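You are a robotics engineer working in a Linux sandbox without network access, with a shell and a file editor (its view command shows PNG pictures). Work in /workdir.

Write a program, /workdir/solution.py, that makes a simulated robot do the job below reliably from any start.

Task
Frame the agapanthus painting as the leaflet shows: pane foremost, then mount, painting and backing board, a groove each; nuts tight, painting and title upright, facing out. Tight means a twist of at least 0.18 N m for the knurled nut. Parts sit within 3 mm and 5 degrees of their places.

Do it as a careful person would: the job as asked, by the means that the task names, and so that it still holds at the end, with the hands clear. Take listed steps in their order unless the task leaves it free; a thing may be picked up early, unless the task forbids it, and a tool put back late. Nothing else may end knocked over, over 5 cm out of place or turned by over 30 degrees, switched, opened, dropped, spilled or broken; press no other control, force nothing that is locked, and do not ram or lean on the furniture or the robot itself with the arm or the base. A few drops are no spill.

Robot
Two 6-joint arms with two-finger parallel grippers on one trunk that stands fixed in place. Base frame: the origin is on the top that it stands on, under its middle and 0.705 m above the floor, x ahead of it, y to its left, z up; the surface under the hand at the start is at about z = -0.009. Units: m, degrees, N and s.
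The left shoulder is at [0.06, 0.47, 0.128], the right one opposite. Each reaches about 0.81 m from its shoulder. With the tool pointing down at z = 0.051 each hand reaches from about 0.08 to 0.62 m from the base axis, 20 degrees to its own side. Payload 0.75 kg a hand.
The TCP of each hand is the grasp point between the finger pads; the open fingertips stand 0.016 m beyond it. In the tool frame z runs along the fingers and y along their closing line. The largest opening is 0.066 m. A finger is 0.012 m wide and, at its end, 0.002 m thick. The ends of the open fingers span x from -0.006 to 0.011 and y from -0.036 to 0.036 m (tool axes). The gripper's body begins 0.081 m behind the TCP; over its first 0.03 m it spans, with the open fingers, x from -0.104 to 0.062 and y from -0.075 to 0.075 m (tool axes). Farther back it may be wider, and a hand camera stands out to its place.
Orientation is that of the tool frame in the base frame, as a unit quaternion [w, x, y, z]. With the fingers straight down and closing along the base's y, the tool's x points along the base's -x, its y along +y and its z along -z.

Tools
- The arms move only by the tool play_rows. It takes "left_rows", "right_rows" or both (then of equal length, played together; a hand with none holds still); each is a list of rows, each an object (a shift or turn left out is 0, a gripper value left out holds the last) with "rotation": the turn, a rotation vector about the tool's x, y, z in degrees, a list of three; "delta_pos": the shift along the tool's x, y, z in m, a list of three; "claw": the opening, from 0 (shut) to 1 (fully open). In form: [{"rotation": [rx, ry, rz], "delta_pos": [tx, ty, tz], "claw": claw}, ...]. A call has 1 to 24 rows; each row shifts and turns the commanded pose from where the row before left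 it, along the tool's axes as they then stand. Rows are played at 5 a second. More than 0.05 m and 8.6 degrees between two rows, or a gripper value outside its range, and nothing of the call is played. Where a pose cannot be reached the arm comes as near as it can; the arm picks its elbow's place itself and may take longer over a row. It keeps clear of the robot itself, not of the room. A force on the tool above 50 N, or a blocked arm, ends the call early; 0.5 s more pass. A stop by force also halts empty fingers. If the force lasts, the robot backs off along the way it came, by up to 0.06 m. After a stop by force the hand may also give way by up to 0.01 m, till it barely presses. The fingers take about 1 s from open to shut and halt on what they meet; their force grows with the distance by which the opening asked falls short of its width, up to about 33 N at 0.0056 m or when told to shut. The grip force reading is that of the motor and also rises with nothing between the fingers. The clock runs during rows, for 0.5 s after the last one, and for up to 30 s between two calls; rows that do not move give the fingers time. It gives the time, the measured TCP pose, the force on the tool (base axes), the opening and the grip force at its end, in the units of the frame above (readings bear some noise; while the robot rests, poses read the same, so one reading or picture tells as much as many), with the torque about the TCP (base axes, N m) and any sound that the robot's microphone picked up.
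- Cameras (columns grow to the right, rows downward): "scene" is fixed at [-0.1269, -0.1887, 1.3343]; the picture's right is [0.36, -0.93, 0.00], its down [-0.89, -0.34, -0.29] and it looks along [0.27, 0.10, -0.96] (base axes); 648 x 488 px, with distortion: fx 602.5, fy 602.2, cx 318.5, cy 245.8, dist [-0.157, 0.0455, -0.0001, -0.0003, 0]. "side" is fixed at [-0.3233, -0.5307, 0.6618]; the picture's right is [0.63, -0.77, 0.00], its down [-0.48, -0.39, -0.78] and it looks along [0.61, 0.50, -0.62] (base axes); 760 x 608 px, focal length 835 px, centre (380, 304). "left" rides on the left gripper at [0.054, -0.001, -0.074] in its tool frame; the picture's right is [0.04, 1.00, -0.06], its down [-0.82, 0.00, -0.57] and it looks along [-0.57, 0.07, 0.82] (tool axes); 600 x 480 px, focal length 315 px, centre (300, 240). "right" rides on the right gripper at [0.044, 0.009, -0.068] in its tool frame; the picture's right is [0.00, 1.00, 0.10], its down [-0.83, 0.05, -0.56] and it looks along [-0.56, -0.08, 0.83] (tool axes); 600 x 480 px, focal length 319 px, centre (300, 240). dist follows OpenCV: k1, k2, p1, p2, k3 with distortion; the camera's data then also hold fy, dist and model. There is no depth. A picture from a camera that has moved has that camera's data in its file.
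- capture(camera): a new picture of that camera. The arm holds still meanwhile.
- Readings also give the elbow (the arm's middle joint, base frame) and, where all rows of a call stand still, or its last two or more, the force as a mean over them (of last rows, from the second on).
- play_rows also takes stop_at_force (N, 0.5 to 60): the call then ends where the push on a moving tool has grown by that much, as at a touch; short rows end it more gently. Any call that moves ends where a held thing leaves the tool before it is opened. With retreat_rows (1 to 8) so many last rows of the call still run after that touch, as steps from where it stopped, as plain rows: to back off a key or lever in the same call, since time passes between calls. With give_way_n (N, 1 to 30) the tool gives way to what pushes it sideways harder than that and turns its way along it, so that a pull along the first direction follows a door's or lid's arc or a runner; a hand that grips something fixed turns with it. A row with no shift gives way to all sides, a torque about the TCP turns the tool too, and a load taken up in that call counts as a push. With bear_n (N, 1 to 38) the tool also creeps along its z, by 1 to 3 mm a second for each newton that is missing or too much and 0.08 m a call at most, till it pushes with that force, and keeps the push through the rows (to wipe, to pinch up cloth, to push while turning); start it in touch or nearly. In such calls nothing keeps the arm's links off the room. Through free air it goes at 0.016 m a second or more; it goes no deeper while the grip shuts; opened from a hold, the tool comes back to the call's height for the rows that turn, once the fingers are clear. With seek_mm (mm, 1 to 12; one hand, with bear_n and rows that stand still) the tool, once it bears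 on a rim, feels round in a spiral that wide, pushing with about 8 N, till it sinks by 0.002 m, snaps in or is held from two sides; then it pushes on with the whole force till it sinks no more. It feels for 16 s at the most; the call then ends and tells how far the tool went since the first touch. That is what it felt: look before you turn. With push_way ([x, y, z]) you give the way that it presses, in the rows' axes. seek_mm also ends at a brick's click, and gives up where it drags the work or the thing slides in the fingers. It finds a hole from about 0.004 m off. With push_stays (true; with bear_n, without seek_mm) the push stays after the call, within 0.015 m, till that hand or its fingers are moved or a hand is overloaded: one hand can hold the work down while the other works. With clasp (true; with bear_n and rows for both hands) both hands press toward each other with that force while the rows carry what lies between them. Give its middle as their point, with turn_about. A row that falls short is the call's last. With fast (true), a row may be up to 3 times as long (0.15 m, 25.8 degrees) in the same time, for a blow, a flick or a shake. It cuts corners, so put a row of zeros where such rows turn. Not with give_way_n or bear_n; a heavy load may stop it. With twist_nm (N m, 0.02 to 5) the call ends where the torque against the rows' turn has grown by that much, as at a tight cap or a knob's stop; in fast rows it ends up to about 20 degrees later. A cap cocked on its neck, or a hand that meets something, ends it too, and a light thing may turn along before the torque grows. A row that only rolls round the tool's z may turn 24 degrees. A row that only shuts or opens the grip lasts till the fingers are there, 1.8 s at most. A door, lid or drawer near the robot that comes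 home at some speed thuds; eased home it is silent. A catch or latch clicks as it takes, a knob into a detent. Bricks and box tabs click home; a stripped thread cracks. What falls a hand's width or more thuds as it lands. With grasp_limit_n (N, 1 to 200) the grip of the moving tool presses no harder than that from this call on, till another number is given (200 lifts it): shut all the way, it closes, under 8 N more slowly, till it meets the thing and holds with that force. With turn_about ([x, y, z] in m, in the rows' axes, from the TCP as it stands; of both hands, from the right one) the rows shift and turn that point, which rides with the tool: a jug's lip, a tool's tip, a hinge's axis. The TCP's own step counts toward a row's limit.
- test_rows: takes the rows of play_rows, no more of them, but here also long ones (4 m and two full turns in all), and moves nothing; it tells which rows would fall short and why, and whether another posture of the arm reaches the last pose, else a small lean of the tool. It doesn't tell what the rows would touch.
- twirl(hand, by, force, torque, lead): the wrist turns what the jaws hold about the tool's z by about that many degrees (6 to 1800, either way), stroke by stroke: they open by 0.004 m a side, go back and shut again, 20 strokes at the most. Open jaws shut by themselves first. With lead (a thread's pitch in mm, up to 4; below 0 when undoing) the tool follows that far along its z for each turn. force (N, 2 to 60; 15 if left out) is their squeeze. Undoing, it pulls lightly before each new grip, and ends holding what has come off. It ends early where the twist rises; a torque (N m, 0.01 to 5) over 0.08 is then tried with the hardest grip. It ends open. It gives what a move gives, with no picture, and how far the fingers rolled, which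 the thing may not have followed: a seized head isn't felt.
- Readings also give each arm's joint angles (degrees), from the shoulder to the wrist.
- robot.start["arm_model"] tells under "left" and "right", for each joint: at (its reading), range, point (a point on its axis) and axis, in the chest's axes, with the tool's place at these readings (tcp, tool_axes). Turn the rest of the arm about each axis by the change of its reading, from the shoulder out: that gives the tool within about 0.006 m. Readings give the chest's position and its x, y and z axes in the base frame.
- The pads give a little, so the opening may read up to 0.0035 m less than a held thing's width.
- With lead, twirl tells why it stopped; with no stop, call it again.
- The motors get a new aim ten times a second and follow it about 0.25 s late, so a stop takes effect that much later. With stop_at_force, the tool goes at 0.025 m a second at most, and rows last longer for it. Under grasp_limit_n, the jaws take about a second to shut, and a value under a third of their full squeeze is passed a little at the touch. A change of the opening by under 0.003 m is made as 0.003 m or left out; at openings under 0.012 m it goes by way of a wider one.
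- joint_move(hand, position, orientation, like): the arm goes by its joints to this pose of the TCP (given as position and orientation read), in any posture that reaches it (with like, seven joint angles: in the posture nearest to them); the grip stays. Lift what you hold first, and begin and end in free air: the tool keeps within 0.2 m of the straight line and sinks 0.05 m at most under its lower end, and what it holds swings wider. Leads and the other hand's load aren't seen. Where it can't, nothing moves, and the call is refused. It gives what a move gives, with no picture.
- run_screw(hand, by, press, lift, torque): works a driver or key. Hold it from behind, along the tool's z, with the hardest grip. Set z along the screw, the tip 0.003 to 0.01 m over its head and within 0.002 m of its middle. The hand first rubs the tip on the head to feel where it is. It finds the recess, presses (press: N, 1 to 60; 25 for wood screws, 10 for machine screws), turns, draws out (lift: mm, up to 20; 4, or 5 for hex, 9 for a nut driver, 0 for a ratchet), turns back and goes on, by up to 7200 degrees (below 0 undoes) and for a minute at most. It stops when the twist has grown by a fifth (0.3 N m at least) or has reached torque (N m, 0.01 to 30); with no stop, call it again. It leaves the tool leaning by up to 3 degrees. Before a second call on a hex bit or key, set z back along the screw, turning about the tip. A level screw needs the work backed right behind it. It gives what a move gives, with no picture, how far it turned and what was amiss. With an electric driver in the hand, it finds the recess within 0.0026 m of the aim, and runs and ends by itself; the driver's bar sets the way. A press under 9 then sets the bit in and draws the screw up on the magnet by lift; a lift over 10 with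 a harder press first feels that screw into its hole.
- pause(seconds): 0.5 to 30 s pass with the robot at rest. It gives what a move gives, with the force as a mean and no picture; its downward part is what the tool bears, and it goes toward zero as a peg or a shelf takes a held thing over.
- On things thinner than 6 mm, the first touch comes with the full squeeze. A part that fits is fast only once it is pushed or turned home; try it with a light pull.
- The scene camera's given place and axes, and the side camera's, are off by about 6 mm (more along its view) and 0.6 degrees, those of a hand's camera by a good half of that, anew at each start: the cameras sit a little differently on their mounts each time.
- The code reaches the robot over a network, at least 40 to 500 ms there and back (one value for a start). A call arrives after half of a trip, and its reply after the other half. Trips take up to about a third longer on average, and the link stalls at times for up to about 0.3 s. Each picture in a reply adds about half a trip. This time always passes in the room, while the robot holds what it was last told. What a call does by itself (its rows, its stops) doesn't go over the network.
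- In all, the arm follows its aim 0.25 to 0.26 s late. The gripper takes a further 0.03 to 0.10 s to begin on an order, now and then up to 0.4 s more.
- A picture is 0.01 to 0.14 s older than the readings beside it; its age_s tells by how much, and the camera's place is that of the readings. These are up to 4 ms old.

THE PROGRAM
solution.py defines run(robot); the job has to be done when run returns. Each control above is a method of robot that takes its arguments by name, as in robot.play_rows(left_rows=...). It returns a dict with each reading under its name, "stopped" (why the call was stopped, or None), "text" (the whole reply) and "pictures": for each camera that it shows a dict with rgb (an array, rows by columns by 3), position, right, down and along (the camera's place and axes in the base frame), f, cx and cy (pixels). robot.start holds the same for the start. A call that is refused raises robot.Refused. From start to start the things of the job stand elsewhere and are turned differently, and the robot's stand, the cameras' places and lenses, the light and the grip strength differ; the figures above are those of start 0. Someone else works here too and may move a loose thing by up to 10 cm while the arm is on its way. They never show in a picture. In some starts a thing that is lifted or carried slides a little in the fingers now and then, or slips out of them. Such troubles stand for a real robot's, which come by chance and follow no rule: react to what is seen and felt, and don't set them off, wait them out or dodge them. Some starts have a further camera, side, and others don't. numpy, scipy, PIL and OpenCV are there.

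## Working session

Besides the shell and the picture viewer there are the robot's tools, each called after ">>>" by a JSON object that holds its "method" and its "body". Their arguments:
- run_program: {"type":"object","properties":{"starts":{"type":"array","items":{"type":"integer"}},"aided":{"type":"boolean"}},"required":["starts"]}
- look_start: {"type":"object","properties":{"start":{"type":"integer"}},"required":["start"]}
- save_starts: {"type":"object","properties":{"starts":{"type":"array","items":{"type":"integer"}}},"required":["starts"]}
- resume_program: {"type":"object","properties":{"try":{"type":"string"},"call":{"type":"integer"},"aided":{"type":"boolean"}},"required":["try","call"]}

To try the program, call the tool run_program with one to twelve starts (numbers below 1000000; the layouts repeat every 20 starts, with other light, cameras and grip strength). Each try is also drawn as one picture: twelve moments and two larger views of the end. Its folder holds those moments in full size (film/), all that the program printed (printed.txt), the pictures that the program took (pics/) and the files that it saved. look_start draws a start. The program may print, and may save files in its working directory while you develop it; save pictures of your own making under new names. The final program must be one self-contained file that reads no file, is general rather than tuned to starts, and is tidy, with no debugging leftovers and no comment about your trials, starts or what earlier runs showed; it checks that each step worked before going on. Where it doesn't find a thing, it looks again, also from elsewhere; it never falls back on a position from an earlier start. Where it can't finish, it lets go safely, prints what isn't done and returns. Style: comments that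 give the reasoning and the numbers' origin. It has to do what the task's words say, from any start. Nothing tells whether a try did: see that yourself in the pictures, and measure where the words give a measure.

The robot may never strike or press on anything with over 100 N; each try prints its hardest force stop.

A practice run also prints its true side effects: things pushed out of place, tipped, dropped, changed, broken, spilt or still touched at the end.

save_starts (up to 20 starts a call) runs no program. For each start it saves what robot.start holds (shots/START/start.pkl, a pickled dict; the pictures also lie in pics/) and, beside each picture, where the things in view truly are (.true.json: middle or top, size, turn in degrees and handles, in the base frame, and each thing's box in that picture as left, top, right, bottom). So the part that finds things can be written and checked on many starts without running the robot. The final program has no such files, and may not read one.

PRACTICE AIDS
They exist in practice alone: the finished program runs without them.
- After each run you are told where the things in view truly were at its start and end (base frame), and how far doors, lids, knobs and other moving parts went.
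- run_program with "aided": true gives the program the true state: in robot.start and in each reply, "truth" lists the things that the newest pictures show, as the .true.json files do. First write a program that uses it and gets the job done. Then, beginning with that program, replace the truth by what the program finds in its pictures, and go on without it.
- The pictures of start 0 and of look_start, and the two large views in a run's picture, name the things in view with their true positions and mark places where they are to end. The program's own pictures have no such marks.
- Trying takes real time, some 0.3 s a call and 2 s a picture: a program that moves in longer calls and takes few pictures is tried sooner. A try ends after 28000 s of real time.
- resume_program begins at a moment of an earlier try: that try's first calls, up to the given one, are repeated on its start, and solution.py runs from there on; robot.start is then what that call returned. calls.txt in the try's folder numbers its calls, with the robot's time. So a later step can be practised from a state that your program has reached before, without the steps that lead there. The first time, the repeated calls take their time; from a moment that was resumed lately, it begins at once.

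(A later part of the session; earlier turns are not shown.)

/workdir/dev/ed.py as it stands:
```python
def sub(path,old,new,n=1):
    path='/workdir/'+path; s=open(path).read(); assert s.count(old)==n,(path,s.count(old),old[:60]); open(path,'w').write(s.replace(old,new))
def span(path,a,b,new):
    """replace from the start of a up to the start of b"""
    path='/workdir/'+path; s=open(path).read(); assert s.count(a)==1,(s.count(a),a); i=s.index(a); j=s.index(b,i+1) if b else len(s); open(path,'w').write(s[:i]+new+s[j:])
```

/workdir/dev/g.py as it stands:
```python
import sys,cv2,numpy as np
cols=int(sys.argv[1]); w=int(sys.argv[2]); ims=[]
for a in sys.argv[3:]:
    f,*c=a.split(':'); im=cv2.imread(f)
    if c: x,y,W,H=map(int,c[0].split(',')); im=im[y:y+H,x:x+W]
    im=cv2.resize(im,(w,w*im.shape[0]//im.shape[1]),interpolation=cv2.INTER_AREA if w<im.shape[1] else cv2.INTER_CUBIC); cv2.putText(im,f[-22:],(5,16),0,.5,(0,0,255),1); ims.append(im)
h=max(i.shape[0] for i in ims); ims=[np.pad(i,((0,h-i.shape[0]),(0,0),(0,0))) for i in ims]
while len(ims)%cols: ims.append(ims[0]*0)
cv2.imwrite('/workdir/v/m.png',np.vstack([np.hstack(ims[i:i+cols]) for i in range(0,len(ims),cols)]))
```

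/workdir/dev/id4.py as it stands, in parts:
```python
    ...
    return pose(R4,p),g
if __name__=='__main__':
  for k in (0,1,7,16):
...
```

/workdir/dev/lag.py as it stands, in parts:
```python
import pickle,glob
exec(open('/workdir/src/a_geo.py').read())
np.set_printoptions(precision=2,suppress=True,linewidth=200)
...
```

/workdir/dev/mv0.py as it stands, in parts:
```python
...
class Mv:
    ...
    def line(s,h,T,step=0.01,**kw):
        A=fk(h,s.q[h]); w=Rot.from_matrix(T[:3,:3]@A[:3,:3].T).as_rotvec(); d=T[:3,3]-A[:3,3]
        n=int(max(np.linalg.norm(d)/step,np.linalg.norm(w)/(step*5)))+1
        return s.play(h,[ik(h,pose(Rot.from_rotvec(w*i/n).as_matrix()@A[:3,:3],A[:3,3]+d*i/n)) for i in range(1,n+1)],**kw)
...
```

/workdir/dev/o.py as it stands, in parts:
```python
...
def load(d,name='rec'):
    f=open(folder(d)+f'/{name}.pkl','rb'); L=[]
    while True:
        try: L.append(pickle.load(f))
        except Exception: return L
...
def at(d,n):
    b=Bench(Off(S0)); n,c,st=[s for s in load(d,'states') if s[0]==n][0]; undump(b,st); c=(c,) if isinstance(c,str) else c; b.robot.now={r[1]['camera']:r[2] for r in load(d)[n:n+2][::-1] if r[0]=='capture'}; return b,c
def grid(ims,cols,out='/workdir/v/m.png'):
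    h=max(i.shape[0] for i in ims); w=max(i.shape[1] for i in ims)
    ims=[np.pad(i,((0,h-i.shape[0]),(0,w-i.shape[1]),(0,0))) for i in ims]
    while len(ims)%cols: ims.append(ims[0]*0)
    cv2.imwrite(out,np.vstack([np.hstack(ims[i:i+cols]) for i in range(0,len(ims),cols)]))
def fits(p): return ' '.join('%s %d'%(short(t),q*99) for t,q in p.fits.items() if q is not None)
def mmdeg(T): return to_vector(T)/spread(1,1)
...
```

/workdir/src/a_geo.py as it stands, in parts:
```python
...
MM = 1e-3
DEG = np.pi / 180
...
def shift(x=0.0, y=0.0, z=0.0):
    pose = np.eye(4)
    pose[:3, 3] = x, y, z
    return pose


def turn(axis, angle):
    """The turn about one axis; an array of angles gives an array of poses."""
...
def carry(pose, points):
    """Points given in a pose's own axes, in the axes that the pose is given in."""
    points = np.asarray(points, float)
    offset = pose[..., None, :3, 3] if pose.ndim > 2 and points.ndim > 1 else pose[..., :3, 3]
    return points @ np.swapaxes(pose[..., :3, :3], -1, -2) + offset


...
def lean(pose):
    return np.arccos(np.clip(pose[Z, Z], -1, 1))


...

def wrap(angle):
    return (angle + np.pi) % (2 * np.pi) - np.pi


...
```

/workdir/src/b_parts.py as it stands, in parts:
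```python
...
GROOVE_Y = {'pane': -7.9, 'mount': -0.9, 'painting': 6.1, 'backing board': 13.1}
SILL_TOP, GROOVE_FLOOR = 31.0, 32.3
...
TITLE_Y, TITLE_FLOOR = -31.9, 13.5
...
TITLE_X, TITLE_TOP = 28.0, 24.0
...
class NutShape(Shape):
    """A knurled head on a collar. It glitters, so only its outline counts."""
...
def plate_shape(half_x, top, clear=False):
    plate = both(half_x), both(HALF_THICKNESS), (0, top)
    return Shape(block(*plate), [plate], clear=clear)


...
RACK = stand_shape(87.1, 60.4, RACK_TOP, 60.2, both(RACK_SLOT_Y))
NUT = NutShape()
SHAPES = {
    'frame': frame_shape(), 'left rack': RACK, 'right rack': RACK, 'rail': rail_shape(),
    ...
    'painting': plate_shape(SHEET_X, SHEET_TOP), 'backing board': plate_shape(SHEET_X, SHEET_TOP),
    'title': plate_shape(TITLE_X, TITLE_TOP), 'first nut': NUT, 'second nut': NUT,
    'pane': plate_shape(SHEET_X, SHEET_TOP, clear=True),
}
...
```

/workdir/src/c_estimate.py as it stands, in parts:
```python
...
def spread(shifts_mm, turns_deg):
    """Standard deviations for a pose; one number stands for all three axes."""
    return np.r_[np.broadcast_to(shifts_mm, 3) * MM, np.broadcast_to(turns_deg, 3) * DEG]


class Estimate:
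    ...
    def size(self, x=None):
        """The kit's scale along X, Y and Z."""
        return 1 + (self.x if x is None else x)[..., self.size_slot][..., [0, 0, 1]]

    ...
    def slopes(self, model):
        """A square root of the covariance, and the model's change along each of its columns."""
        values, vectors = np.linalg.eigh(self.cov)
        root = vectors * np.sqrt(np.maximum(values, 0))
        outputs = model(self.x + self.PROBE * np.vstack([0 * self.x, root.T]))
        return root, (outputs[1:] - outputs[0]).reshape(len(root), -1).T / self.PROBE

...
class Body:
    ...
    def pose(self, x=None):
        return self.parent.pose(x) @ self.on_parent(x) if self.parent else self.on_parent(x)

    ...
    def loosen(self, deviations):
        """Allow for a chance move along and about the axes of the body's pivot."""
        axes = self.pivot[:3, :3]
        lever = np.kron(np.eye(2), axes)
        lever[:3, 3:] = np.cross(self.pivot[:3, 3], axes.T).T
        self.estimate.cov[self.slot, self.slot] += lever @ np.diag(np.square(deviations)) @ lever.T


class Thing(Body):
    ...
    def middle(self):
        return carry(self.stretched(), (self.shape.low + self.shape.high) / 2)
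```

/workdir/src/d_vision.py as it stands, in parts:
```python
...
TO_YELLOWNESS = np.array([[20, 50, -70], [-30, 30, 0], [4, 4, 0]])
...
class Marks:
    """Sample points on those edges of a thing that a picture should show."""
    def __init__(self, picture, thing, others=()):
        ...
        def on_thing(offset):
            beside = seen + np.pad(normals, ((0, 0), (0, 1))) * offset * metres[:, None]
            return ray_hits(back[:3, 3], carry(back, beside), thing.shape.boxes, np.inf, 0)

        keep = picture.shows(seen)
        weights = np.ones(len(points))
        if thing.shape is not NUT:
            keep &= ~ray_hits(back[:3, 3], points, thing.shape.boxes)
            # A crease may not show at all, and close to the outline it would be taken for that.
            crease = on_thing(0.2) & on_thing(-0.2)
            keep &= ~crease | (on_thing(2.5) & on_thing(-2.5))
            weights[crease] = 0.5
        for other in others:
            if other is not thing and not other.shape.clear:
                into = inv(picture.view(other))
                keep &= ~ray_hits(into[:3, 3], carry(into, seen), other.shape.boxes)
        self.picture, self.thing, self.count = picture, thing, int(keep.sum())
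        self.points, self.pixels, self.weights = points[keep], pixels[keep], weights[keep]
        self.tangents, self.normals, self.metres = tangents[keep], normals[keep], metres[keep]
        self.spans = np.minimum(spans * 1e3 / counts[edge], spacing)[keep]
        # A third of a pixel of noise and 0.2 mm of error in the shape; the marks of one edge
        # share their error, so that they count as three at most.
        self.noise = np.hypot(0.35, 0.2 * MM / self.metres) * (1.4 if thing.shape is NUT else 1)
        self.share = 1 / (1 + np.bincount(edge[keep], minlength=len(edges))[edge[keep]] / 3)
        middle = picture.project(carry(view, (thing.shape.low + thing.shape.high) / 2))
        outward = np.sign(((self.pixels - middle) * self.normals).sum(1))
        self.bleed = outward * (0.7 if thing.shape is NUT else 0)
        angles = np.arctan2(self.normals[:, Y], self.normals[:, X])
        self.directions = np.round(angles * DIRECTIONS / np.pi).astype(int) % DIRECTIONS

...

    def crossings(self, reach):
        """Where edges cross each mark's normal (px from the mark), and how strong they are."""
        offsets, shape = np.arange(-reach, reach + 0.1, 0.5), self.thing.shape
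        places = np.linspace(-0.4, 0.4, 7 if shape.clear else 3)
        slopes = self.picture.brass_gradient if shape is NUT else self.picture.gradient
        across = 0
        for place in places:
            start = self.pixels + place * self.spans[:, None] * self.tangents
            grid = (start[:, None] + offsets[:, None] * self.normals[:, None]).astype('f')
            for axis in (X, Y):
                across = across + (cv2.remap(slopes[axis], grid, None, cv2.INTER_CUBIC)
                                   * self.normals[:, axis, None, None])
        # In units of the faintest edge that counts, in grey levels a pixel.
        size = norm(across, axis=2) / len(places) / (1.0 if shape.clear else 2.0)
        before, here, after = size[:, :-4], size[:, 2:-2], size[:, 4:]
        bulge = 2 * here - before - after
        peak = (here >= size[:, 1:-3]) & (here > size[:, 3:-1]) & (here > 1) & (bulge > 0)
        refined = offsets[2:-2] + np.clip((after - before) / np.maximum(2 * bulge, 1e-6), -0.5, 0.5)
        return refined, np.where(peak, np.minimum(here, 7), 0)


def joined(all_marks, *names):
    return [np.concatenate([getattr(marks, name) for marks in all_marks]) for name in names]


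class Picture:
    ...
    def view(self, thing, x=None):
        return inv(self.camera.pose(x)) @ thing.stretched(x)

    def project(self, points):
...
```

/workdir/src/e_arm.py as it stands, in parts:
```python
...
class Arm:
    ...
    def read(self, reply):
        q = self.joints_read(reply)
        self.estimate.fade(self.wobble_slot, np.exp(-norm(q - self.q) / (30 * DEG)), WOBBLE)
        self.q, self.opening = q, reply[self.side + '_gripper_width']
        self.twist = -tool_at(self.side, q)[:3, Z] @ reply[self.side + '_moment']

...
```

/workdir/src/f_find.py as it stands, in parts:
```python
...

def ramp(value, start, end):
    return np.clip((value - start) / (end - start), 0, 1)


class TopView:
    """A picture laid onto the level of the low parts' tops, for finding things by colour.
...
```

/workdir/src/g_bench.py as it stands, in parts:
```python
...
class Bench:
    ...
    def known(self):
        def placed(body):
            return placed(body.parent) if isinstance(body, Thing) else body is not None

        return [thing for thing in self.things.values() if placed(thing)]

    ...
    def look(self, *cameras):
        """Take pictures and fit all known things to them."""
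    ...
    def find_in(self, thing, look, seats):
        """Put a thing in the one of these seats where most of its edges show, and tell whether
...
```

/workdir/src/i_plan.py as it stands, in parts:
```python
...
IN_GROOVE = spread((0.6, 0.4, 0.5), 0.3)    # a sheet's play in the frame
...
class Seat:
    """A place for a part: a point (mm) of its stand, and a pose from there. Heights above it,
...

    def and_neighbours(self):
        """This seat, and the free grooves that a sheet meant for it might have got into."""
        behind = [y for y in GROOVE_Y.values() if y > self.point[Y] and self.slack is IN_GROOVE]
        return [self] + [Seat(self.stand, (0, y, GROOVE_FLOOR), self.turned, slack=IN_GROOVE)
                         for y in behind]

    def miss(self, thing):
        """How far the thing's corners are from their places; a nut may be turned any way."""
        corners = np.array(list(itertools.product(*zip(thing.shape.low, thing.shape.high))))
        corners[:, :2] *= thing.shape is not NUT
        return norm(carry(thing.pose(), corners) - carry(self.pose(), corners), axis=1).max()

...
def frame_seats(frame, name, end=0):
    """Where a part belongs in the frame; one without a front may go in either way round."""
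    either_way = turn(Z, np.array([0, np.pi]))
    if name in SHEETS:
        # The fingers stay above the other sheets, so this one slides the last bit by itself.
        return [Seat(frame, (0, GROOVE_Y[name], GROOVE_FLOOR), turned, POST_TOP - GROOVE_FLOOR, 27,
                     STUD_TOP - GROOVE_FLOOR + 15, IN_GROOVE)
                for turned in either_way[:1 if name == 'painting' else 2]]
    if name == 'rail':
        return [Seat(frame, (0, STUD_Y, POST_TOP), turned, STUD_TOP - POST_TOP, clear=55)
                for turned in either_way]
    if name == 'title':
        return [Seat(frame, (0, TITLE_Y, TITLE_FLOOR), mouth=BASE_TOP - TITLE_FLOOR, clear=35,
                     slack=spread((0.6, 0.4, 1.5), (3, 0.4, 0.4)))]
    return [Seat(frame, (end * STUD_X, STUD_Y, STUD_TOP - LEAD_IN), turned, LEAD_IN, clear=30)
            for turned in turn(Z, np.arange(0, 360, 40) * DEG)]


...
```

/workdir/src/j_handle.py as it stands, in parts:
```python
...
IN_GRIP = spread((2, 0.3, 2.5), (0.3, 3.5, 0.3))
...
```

```bash
cd /workdir && cat dev/lg.sh; sh dev/lg.sh 041_start171 791 850 'travel' | cut -c1-150 | head -50; echo ...; sh dev/lg.sh 041_start171 955 1003 'travel' | cut -c1-150
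```

```text
#!/bin/sh
# lg.sh RUN FROM TO [exclude] [names to keep in look lines]
awk -v a=$2 -v b=$3 -v k="${5:-.}" '$1>=a && $1<=b { if ($3=="look") { s=$1" look "$4; for(i=5;i<NF;i+=2) if ($i ~ k) s=s" "$i" "$(i+1); print s } else { $2=""; print } }' /workdir/runs/$1/log.txt | grep -Ev "${4:-travel}" | sed 's/  */ /g; s/\[ /[/g; s/ calls [0-9.]*s//; s/-> True//; s/-0\. /0 /g; s/\. / /g; s/ *\] */] /g' | sed "s,; the commanded pose.*,,; s,play_rows stopped ,,; s, -> (, (,; s,-> [-0-9.]* (1),," | cut -c1-150
791 look l lrck 80 fram 96 rail 96 seco 99
791 check_seating [0.1 0 -0.3] (6)
791 DONE second nut miss 0.3
791 ===== title
795 look s fram 87 lrck 99 rrck 94 hold 85 rail 94 firs 81 seco 93
795 __init__ PLAN title right ease 0.96 tilt 39 (0)
800 look r rrck 93 hold 95 fram 72 titl 89
801 settle r [-0.2 1.2 0.8 0.1 0.2 -0.1] (0)
802 look r rrck 94 hold 86 fram 70 titl 99
803 settle r [0.7 -0.6 -0.1 0.3 -0.1 0.1] (0)
805 take w 54.8 (10)
806 look s fram 85 lrck 99 rrck 94 hold 99 rail 94 firs 93 seco 87 titl 99
812 look lr fram 73 rrck 99 moun 30 titl 89 rail 96
812 measure [-2 -1 27.2 -2 -1 24.8] d 0.30 in [-0.1 -2.2 1.4 -3.4 0 0] (2)
812 settle r [2.4 -1.3 -0.5 -0.7 -0.2 0] (0)
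813 nod 10 [0.1 -1.2 13.9 0.1 -1.3 12.6] 
815 settle r [0.7 0.2 -1.6 -0.4 -0.3 0] (2)
817 settle r [0.6 -0.1 -1.8 -0.6 -0.4 0.1] (2)
819 look lr fram 77 rrck 99 moun 25 titl 97 rail 96
819 measure [0.1 -0.8 0.3 0.1 -0.7 0.4] d 0.29 in [0 -2.9 0.9 -5.1 0 0] (2)
823 settle r [0.2 0 0 -0.2 -0.1 -0.1] (4)
824 nod -5 [-0.1 0.5 0.9 -0.1 0.4 1.1] 
825 nod 4 [0.5 0.3 4.8 0.5 -0.1 4.5] 
831 settle r [-0.6 -0.4 -0.5 1.2 -0.7 0.4] (6)
833 look lr fram 81 rrck 99 moun 22 titl 97 rail 97
833 measure [-0.8 -1.3 0.8 -0.8 -1 1.2] d 0.28 in [0.1 -3.9 -0.5 -8.1 0 -0.1] (2)
840 settle r [-0.4 -0.2 -1 0.2 -0.3 -0.1] (7)
841 nod -5 [-1.1 0.1 -0.9 -1.1 0 -0.4] 
842 nod 4 [-1.4 0.1 1.6 -1.4 0.1 2.1] 
848 settle r [0 0 1.2 0.8 -0.7 -0.2] (3)
850 look lr fram 79 rrck 99 lrck 67 moun 21 titl 93
850 measure [-0.6 0.7 4 -0.6 0.5 4.3] d 0.25 in [0 -3.5 -0.3 -7.2 0.1 -0.1] (2)
...
958 settle r [0.3 -0.2 1 -0.5 -1 -0.1] (2)
960 look lr fram 78 rrck 79 lrck 74 moun 21 titl 90
960 measure [-0.1 0.4 3.9 -0.1 0.3 4.5] d 0.25 in [-0.1 -4.4 0.5 -9.3 0.3 -0.2] (2)
966 settle r [0.4 0.1 0.5 0.2 -0.8 -0.3] (6)
967 nod -5 [0.4 1.3 -0.2 0.4 0.8 0.4] 
968 nod 4 [-0.4 0.8 4.2 -0.4 0.5 4.5] 
969 !!!!! TROUBLE the title does not go in
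969 ===== title
973 look s fram 88 lrck 99 rrck 97 hold 79 rail 94 firs 93 seco 99 titl 99
973 __init__ PLAN title right ease 0.66 tilt 47 (0)
974 look s fram 89 lrck 99 rrck 96 hold 79 rail 96 firs 87 seco 93 titl 99
981 look lr fram 72 rrck 99 moun 23 titl 97 rail 53
981 measure [-3.1 4.5 26.8 -3.2 4.6 24.3] d 0.29 in [0 3.9 0 8.3 0 0] (2)
982 settle r [-1.8 -2 2.8 -0.1 0 0.2] (1)
983 nod 10 [-2.3 -1.5 10.2 -2.3 -1.5 9.7] 
984 settle r [1.1 -0.4 -2.1 0.4 -0.9 0] (1)
985 settle r [-0.4 -0.1 -0.4 0.5 -0.6 -0.1] (1)
987 look lr fram 75 rrck 99 moun 15 titl 96 rail 47
987 measure [-0.8 -0.1 2.3 -0.8 -0.2 2.6] d 0.29 in [0.1 3.9 0 8.4 0 0] (2)
987 settle r [-0.2 -0.2 -0.5 0.5 -0.6 -0.1] (0)
988 nod -5 [0.1 0.1 -3.1 0.1 -0.1 -2.4] 
989 nod -7 [0.5 0.1 -5.2 0.5 -0.1 -4.4] 
990 nod -9 [0.7 0.2 -7 0.7 0 -6.2] 
992 look lr fram 77 moun 17 titl 99 rail 53
992 measure [0.7 0.2 -7.3 0.7 0 -6.5] d 0.39 in [0.1 3.9 -0.2 8.3 0.1 0] (2)
996 look lr fram 77 rrck 89 moun 23 titl 81 rail 47
996 release [-0.6 0.2 0.4 -2.8 -0.1 0] (4)
996 ===== title
996 DONE title miss 1.5
1003 cpu 90
```

```bash
cd /workdir && cat > dev/tt.py <<'E'
"""tt.py RUN FROM TO: true title pose in the frame's axes, and the estimate"""
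exec(open('/workdir/dev/o.py').read())
d=sys.argv[1]; a,z=map(int,sys.argv[2:4])
S=load(d,'states')
for i,(n,c,st) in enumerate(S):
    if a<=n<=z:
        b,c=at(d,n); tr=[t for cam in c for t in b.robot.now[cam].get('truth',[])]
        T=[t for t in tr if 'title' in t['name']]; F=[t for t in tr if 'standing' in t['name']]
        L=b.look(*c); t=b.things['title']; s=frame_seats(b.frame,'title')[0]
        e=inv(s.pose(12))@t.at(0,0,12)
        if T and F:
            F=F[0]; P=shift(*F['centre'][:2],F['centre'][2]-F['size'][2]/2)@turn(Z,F['yaw']*DEG)
            tc=carry(inv(P),T[0]['centre'])/MM-b.estimate.size()*(0,TITLE_Y,TITLE_FLOOR+12)
            print(n,''.join(x[0] for x in c),'true',tc.round(1),T[0]['tilt'],'est',mmdeg(e).round(1)[:4],L.fits[t] and round(L.fits[t],2))
E
OMP_NUM_THREADS=1 python3 dev/tt.py 041_start171 795 1003; python3 dev/g.py 2 900 runs/041_start171/o960.jpg:0,0,1200,960 runs/041_start171/o960.jpg:1200,0,1200,960 runs/041_start171/o996.jpg:0,0,1200,960 runs/041_start171/o996.jpg:1200,0,1200,960
```

```text
795 s true [252.4 -25.8 -10.2] 0 est [253.  -26.7 -10.5  -0.7] None
800 r true [252.4 -25.8 -10.2] 0 est [253.1 -26.8 -10.6  -0.2] 0.91
802 r true [252.4 -25.8 -10.2] 0 est [250.4 -29.1 -10.7   0. ] 1.0
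806 s true [251.  -28.2  34.8] 0 est [251.6 -30.1  34.3  -3.5] 1.0
811 lr true [-1.5  0.6 33.8] 4 est [-1.4 -0.8 34.5 -0.6] 0.9
818 lr true [-0.5  0.8  8.8] 3 est [ 0.1 -0.2  8.9 -2.2] 0.98
832 lr true [-1.5  0.6 10.8] 7 est [-0.9 -0.7  9.5 -1.9] 0.98
849 lr true [-0.7  1.8 13.8] 9 est [-0.7  0.2 12.7  1.7] 0.94
861 lr true [-1.5  0.6 12.8] 9 est [-1.3 -1.1 11.9 -2.5] 0.97
871 lr true [-0.7  1.8 11.8] 12 est [-0.4 -0.4  9.5 -3.7] 1.0
879 lr true [-0.   3.  13.8] 15 est [ 0.2  0.8 12.6  4.1] 0.87
899 lr true [-0.7  1.8 10.8] 13 est [-0.2 -0.4  9.  -2.9] 0.98
911 lr true [-1.   2.8 12.8] 17 est [-0.3  1.7  9.8  4.6] 0.97
924 lr true [-0.7  1.8 12.8] 13 est [-0.4 -0.3 12.2  1.7] 0.81
935 lr true [-0.7  1.8 10.8] 11 est [-0.6 -0.3  8.6 -3.2] 0.97
944 lr true [-1.   2.8 14.8] 15 est [-1.   0.5 13.3  4.6] 0.89
959 lr true [ 0.2  2.1 13.8] 10 est [-0.2  0.2 12.7  0.7] 0.92
973 s true [-1.   2.8 38.8] 10 est [-0.7  0.5 38.7  1.5] 1.0
974 s true [-1.   2.8 38.8] 10 est [-0.7  0.5 38.9  2.1] 1.0
980 lr true [-2.9  2.3 34.8] 8 est [-2.6  2.9 33.9  7.7] 0.98
986 lr true [-1.2 -0.4 11.8] 1 est [-0.8 -0.3 10.9  0.6] 0.97
991 lr true [-0.3 -0.1  2.8] 1 est [ 0.5 -0.   1.6  0.6] 1.0
995 lr true [0.5 1.1 0.8] 9 est [-0.6  0.8  0.4 -2.8] 0.82
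```

View /workdir/v/m.png

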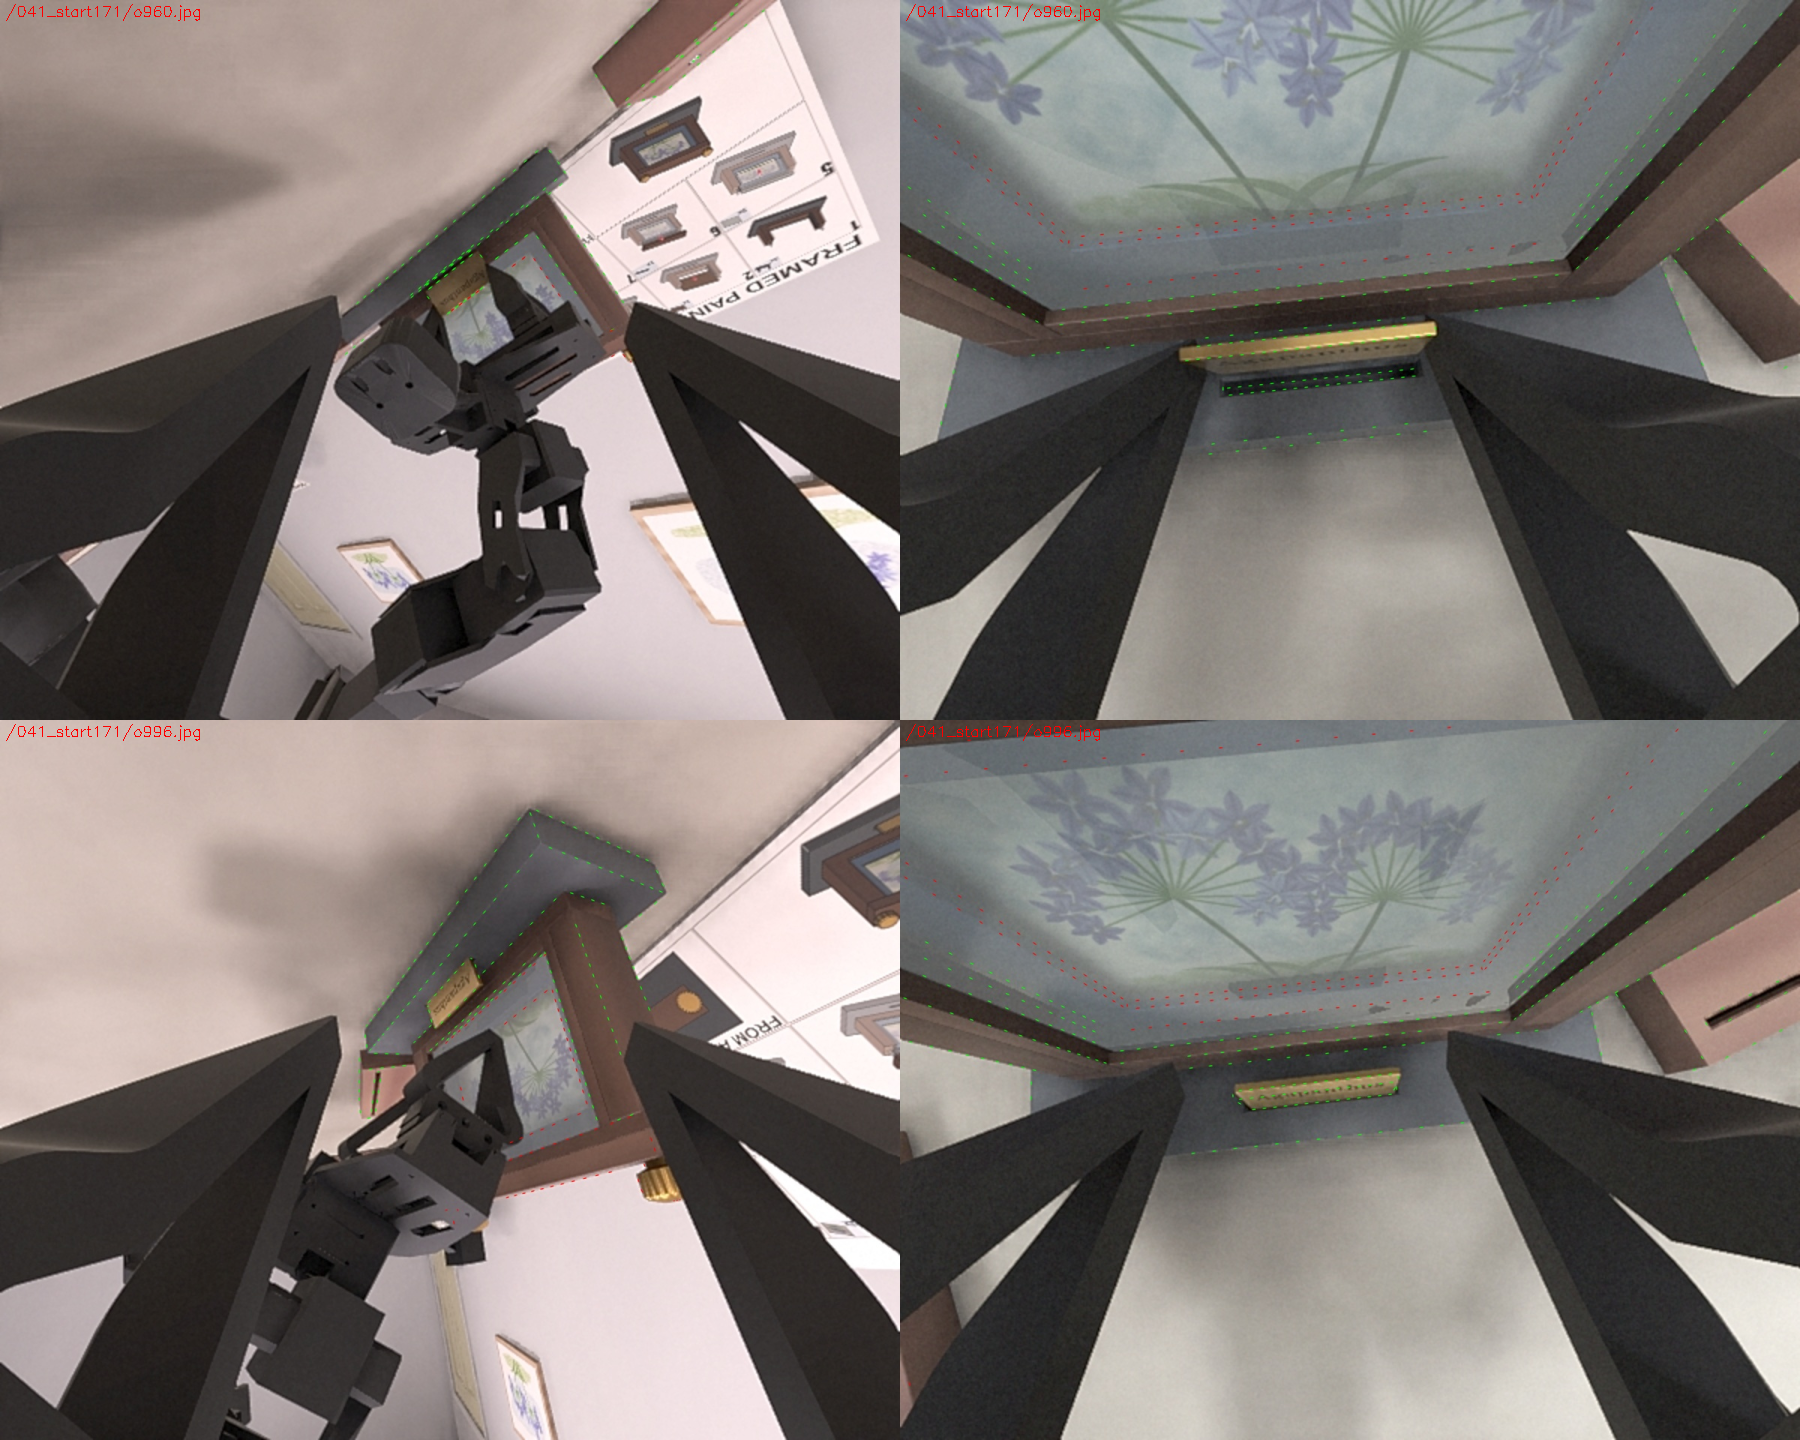

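```bash
cd /workdir && cat > dev/tz.py <<'E'
exec(open('/workdir/dev/o.py').read())
def crop(b,L,p,t,W=440,H=260,half=.04,hue=False):
    v=carry(inv(p.camera.pose()),t.middle()); c=p.project(v); k=W/(2*half/v[2]*p.focal[0])
    e=p.project(carry(p.view(t),[[-.02,0,.01],[.02,0,.01]])); u=(e[1]-e[0])/norm(e[1]-e[0]); A=k*np.array([u,[-u[1],u[0]]]); M=np.c_[A,np.array([W,H])/2-A@c]
    src=p.rgb[:,:,::-1]
    if hue: h=(np.log(p.rgb+12.)@TO_YELLOWNESS.T)[...,0]; src=np.dstack([np.clip(3*h+60,0,255).astype('u1')]*3)
    im=cv2.warpAffine(src,M,(W,H),flags=cv2.INTER_CUBIC); im=(255*(im/255.)**0.7).astype(np.uint8)
    m=Marks(p,t,b.known())
    for u,g,s in zip(m.pixels,m.tangents,m.spans):
        a,c=[tuple(((M@np.r_[u+e*g*s*.15,1])*16).astype(int).tolist()) for e in(1,-1)]
        cv2.line(im,a,c,(0,0,255),1,cv2.LINE_AA,4)
    cv2.putText(im,'%s z%.0f'%(L.fits.get(t) and round(L.fits[t],2),v[2]/MM),(5,15),0,.5,(255,255,0))
    return im
if __name__=='__main__':
    ims=[]
    for a in sys.argv[2:]:
        d,n=a.split(':'); b,c=at(d,int(n)); L=b.look(*c)
        ims+=[crop(b,L,p,b.things[sys.argv[1]],hue=h) for p in L.pictures for h in (0,1)]
    grid(ims,4)
E
OMP_NUM_THREADS=1 python3 dev/tz.py title 041_start171:811 041_start171:818 041_start171:959 041_start171:995
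```

```text
(no output)
```

View /workdir/v/m.png

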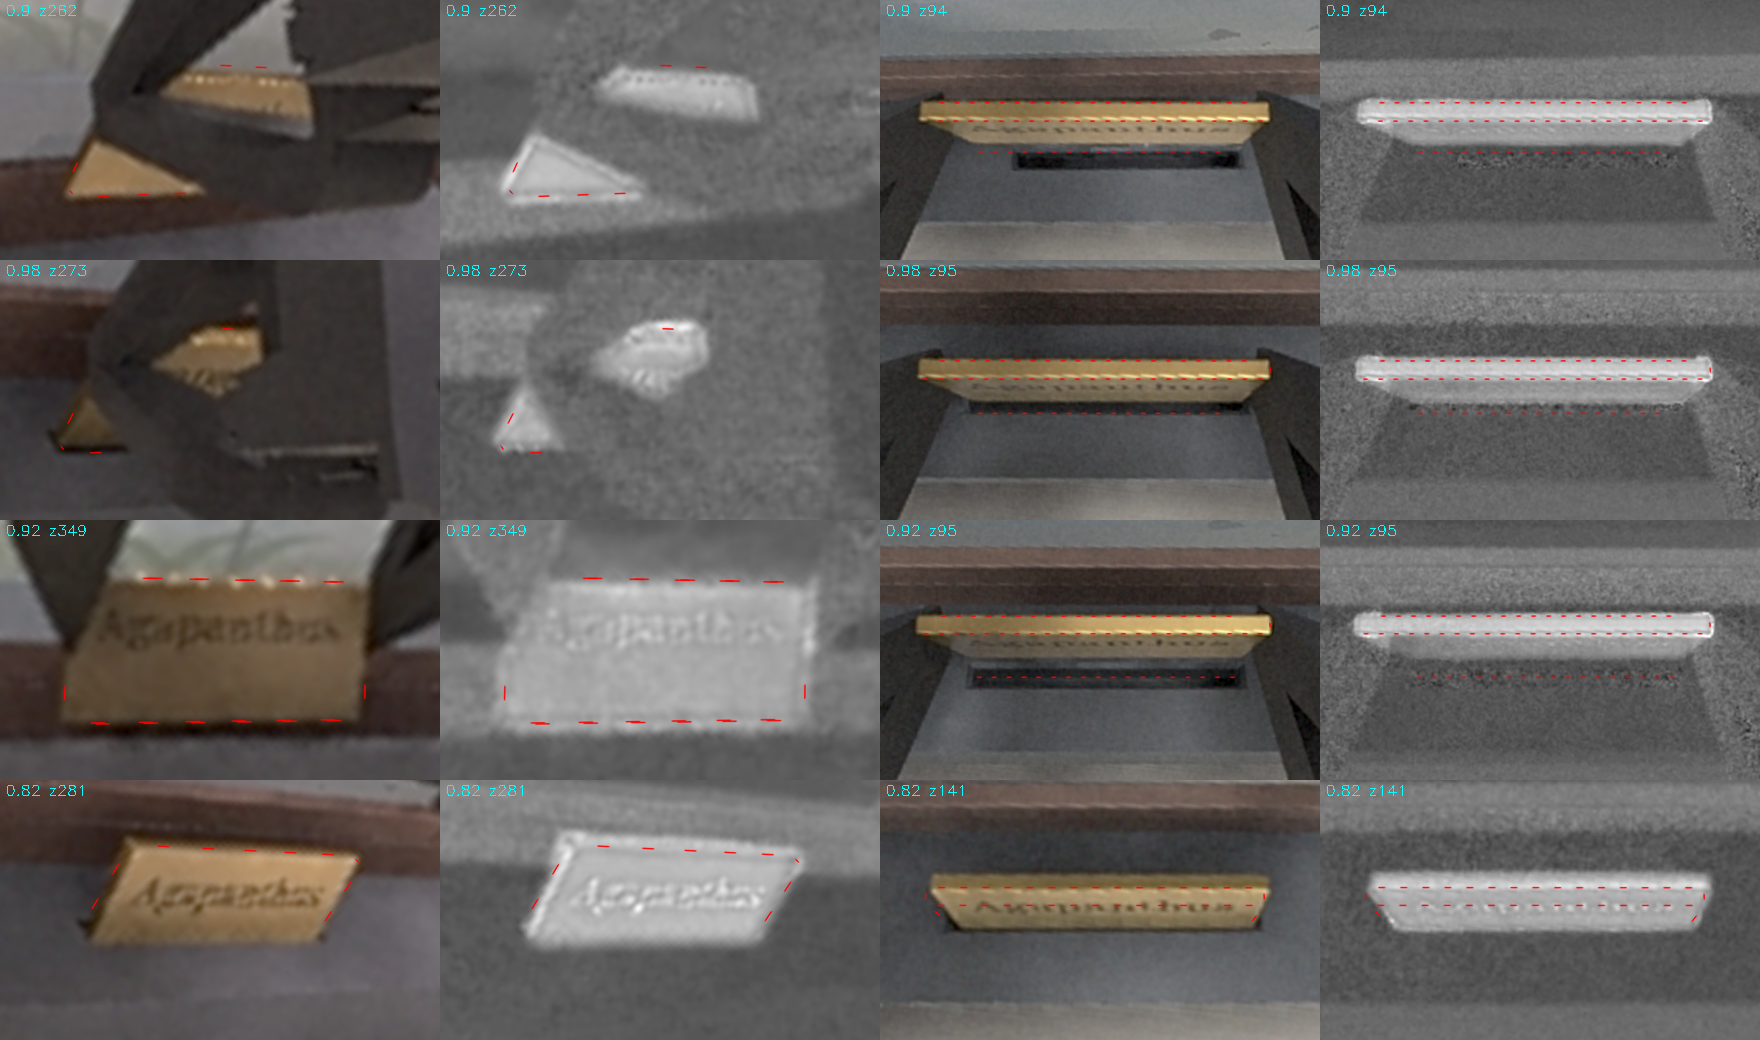

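```bash
cd /workdir && cat > dev/rp.py <<'E'
"""rp.py RUNS..: replay the title's looks (from its taking on) through the present code; errors against the truth"""
exec(open('/workdir/dev/o.py').read())
V=os.environ.get('V')
for d in sorted(sum((glob.glob(f'runs/{a}*') for a in sys.argv[1:]),[])):
    d=os.path.basename(d); S=load(d,'states'); R=load(d)
    held=[s[0] for s in S if str(s[2]['B']['title']['parent']).startswith('arm')]
    if not held: continue
    b=None; E=[]; fin=''; was=None
    for n,c,st in S:
        if n<held[0]: continue
        par=st['B']['title']['parent']
        if par!=was: b,c=at(d,n); last=n
        for r in R[last:n]:
            if r[0]!='capture':
                for a in b.arms.values(): a.read(r[2])
        last=n; b.robot.now={r[1]['camera']:r[2] for r in R[n:n+2][::-1] if r[0]=='capture'}; t=b.things['title']
        if par is None: was=par; continue
        if len(c)==2 and par.startswith('arm'): t.loosen(IN_GRIP/3)
        L=b.look(*c); tr=[x for cam in c for x in b.robot.now[cam].get('truth',[])]; T=[x for x in tr if 'title' in x['name']]
        if par=='frame' and was!=par: b.find_in(t,L,frame_seats(b.frame,'title')[0].and_neighbours())
        was=par
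        if T and len(c)==2:
            e=lean(t.pose())/DEG-T[0]['tilt']
            if par=='frame': fin+=' final %.1f/%d (%.2f)'%(lean(t.pose())/DEG,T[0]['tilt'],L.fits[t] or 0)
            else: E.append((abs(e),L.fits[t] or 0))
            if V: print(n,par,'%.1f/%d'%(lean(t.pose())/DEG,T[0]['tilt']),L.fits[t])
    E=np.array(E).reshape(-1,2); 
    if len(E): print(d[-3:],len(E),'lean err mean %.1f max %.1f fit min %.2f'%(E[:,0].mean(),E[:,0].max(),E[:,1].min()),fin)
E
OMP_NUM_THREADS=1 python3 dev/rp.py 032 033 041 > /tmp/old.txt
python3 - <<'E'
import sys; sys.path.insert(0,'dev')
from ed import *
sub('src/b_parts.py','''NUT = NutShape()
''','''NUT, TITLE = NutShape(), plate_shape(TITLE_X, TITLE_TOP)
''')
sub('src/b_parts.py',"""    'title': plate_shape(TITLE_X, TITLE_TOP), 'first nut': NUT, 'second nut': NUT,
""","""    'title': TITLE, 'first nut': NUT, 'second nut': NUT,
""")
sub('src/d_vision.py','''            keep &= ~crease | (on_thing(2.5) & on_thing(-2.5))
''','''            keep &= ~crease | (on_thing(2.5) & on_thing(-2.5) & (thing.shape is not TITLE))
''')
sub('src/d_vision.py','''        outward = np.sign(((self.pixels - middle) * self.normals).sum(1))
        self.bleed = outward * (0.7 if thing.shape is NUT else 0)
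''','''        self.outward = np.sign(((self.pixels - middle) * self.normals).sum(1))
        self.bleed = self.outward * (0.7 if thing.shape is NUT else 0)
''')
span('src/d_vision.py','    def crossings','def joined','''    def across(self, slopes, offsets):
        """A picture's slopes along each mark's normal, at these offsets (px) from the mark."""
        places, total = np.linspace(-0.4, 0.4, 7 if self.thing.shape.clear else 3), 0
        for place, axis in itertools.product(places, (X, Y)):
            start = self.pixels + place * self.spans[:, None] * self.tangents
            grid = (start[:, None] + offsets[:, None] * self.normals[:, None]).astype('f')
            total = total + (cv2.remap(slopes[axis], grid, None, cv2.INTER_CUBIC)
                             * self.normals[:, axis, None, None])
        return total / len(places)

    def crossings(self, reach):
        """Where edges cross each mark's normal (px from the mark), and how strong they are."""
        offsets, shape, picture = np.arange(-reach, reach + 0.1, 0.5), self.thing.shape, self.picture
        across = self.across(picture.brass_gradient if shape is NUT else picture.gradient, offsets)
        # In units of the faintest edge that counts, in grey levels a pixel.
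        size = norm(across, axis=2) / (1.0 if shape.clear else 2.0)
        before, here, after = size[:, :-4], size[:, 2:-2], size[:, 4:]
        bulge = 2 * here - before - after
        peak = (here >= size[:, 1:-3]) & (here > size[:, 3:-1]) & (here > 1) & (bulge > 0)
        refined = offsets[2:-2] + np.clip((after - before) / np.maximum(2 * bulge, 1e-6), -0.5, 0.5)
        strength = np.where(peak, np.minimum(here, 7), 0)
        if shape is TITLE:
            # Its lettering and its slot have edges too, so only those count where the brass ends.
            fall = -self.outward[:, None] * self.across(picture.brass_gradient, offsets[2:-2])[..., 0]
            strength *= ramp(fall / np.maximum(fall.max(1, keepdims=True), 2), 0.15, 0.6)
        return refined, strength


''')
sub('src/f_find.py','''def ramp(value, start, end):
    return np.clip((value - start) / (end - start), 0, 1)


''','')
sub('src/a_geo.py','''def wrap(angle):''','''def ramp(value, start, end):
    return np.clip((value - start) / (end - start), 0, 1)


def wrap(angle):''')
span('src/i_plan.py','    def and_neighbours','    def miss','''    def and_neighbours(self):
        """This seat, and the free grooves that a sheet meant for it might have got into."""
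        behind = [y for y in GROOVE_Y.values() if y > self.point[Y] and self.slack is IN_GROOVE]
        return [self] + [Seat(self.stand, (0, y, GROOVE_FLOOR), self.turned, slack=IN_GROOVE)
                         for y in behind]

''')
sub('src/i_plan.py','slack=spread((0.6, 0.4, 1.5), (3, 0.4, 0.4)))]','slack=spread((0.6, 0.4, 1.5), (6, 0.4, 0.4)))]')
E
OMP_NUM_THREADS=1 python3 dev/rp.py 032 033 041 > /tmp/new.txt; paste -d'|' /tmp/old.txt /tmp/new.txt | sed 's/lean err mean//g; s/fit min/f/g'
```

```text
141 4  0.3 max 0.5 f 0.98  final 0.6/0 (0.70)|141 4  1.9 max 2.6 f 0.76  final 0.5/0 (0.86)
142 3  0.6 max 0.8 f 0.98  final 0.9/0 (0.96)|142 3  0.7 max 1.0 f 0.95  final 1.1/0 (0.96)
144 6  0.5 max 1.3 f 0.90  final 5.3/5 (0.89) final 2.1/0 (0.96)|144 6  0.4 max 1.1 f 0.49  final 0.1/5 (0.44) final 1.8/0 (0.82)
146 3  0.2 max 0.3 f 0.98  final 1.4/0 (0.94)|146 3  0.2 max 0.3 f 0.82  final 1.5/0 (0.80)
147 18  0.4 max 0.7 f 0.98  final 0.1/0 (1.00)|147 18  0.4 max 0.7 f 0.87  final 0.1/0 (1.00)
149 3  0.5 max 0.6 f 1.00  final 1.0/0 (0.95)|149 3  0.5 max 0.8 f 0.12  final 1.2/0 (0.96)
152 3  0.4 max 0.6 f 1.00  final 0.2/0 (0.92)|152 3  0.5 max 0.8 f 0.89  final 0.3/0 (0.80)
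154 4  0.3 max 0.4 f 0.81 |154 4  1.2 max 2.0 f 0.85 
155 3  0.1 max 0.2 f 1.00  final 1.2/0 (0.83)|155 3  0.2 max 0.4 f 0.93  final 1.3/0 (0.82)
156 3  0.7 max 0.8 f 0.93  final 0.4/0 (0.93)|156 3  1.9 max 2.9 f 0.89  final 0.2/0 (0.93)
157 4  0.4 max 0.8 f 0.91 |157 4  0.5 max 1.1 f 0.68 
158 3  0.1 max 0.1 f 0.96  final 0.1/0 (0.94)|158 3  0.1 max 0.1 f 0.89  final 0.0/0 (0.81)
159 3  0.3 max 0.5 f 0.98  final 0.1/0 (0.96)|159 3  0.4 max 0.5 f 0.88  final 0.1/0 (0.96)
160 3  0.4 max 0.5 f 0.98  final 0.3/0 (0.82)|160 3  0.2 max 0.4 f 0.93  final 0.0/0 (0.83)
163 3  0.4 max 0.6 f 0.98  final 0.5/0 (0.96)|163 3  0.3 max 0.5 f 0.73  final 0.4/0 (0.90)
165 3  0.5 max 0.6 f 0.95  final 0.1/0 (1.00)|165 3  2.3 max 3.7 f 0.91  final 0.1/0 (1.00)
170 4  0.4 max 0.6 f 1.00  final 0.3/1 (0.95)|170 4  0.7 max 2.0 f 0.95  final 0.1/1 (0.76)
171 16  0.3 max 0.7 f 0.85  final 2.8/9 (0.82)|171 16  0.4 max 1.1 f 0.45  final 7.5/9 (0.66)
173 3  0.4 max 0.5 f 0.80  final 1.2/0 (1.00)|173 3  0.4 max 0.6 f 0.91  final 1.2/0 (1.00)
174 3  0.5 max 0.5 f 1.00  final 0.8/0 (1.00)|174 3  0.5 max 0.6 f 0.88  final 0.5/0 (0.96)
176 3  0.4 max 0.6 f 0.98  final 0.2/0 (0.98)|176 3  1.1 max 2.6 f 0.59  final 0.2/0 (0.97)
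177 3  0.3 max 0.5 f 0.98  final 0.5/0 (0.94)|177 3  0.6 max 0.6 f 0.93  final 0.5/0 (0.75)
188 80  0.3 max 1.5 f 0.70  final 1.1/0 (0.94)|188 80  0.4 max 2.2 f 0.71  final 0.6/0 (0.97)
```

```bash
cd /workdir && for r in 032_start141 032_start144 033_start149 041_start165; do V=1 OMP_NUM_THREADS=1 python3 dev/rp.py $r | cut -c1-32 | tr '\n' ';'; echo; done
```

```text
681 arm right 1.7/3 0.86;687 arm right 1.6/0 0.7741935483;696 arm right 2.6/0 0.7586206896;708 arm right 3.0/1 0.9166666666;712 frame 0.5/0 0.86206896551724;141 4 lean err mean 1.9 max 2.6 ;
1024 arm left 4.0/4 0.4918032786;1028 arm left 1.6/1 0.7777777777;1034 arm left 0.9/2 0.6538461538;1038 frame 0.1/5 0.4444444444444;1059 arm left 3.8/4 0.640625;1063 arm left 0.3/0 1.0;1067 arm left 1.2/1 0.6923076923;1071 frame 1.8/0 0.825;144 6 lean err mean 0.4 max 1.1 ;
626 arm right 2.2/3 0.4651162790;634 arm right 0.5/1 0.4285714285;640 arm right 1.0/1 0.1153846153;644 frame 1.2/0 0.95652173913043;149 3 lean err mean 0.5 max 0.8 ;
794 arm right 3.1/4 0.9090909090;805 arm right 3.3/1 0.9565217391;812 arm right 4.7/1 0.9791666666;816 frame 0.1/0 1.0;165 3 lean err mean 2.3 max 3.7 ;
```

```bash
cd /workdir && OMP_NUM_THREADS=1 python3 dev/tz.py title 032_start141:687 032_start144:1024 032_start144:1038 033_start149:640 041_start165:805
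```

```text
(no output)
```

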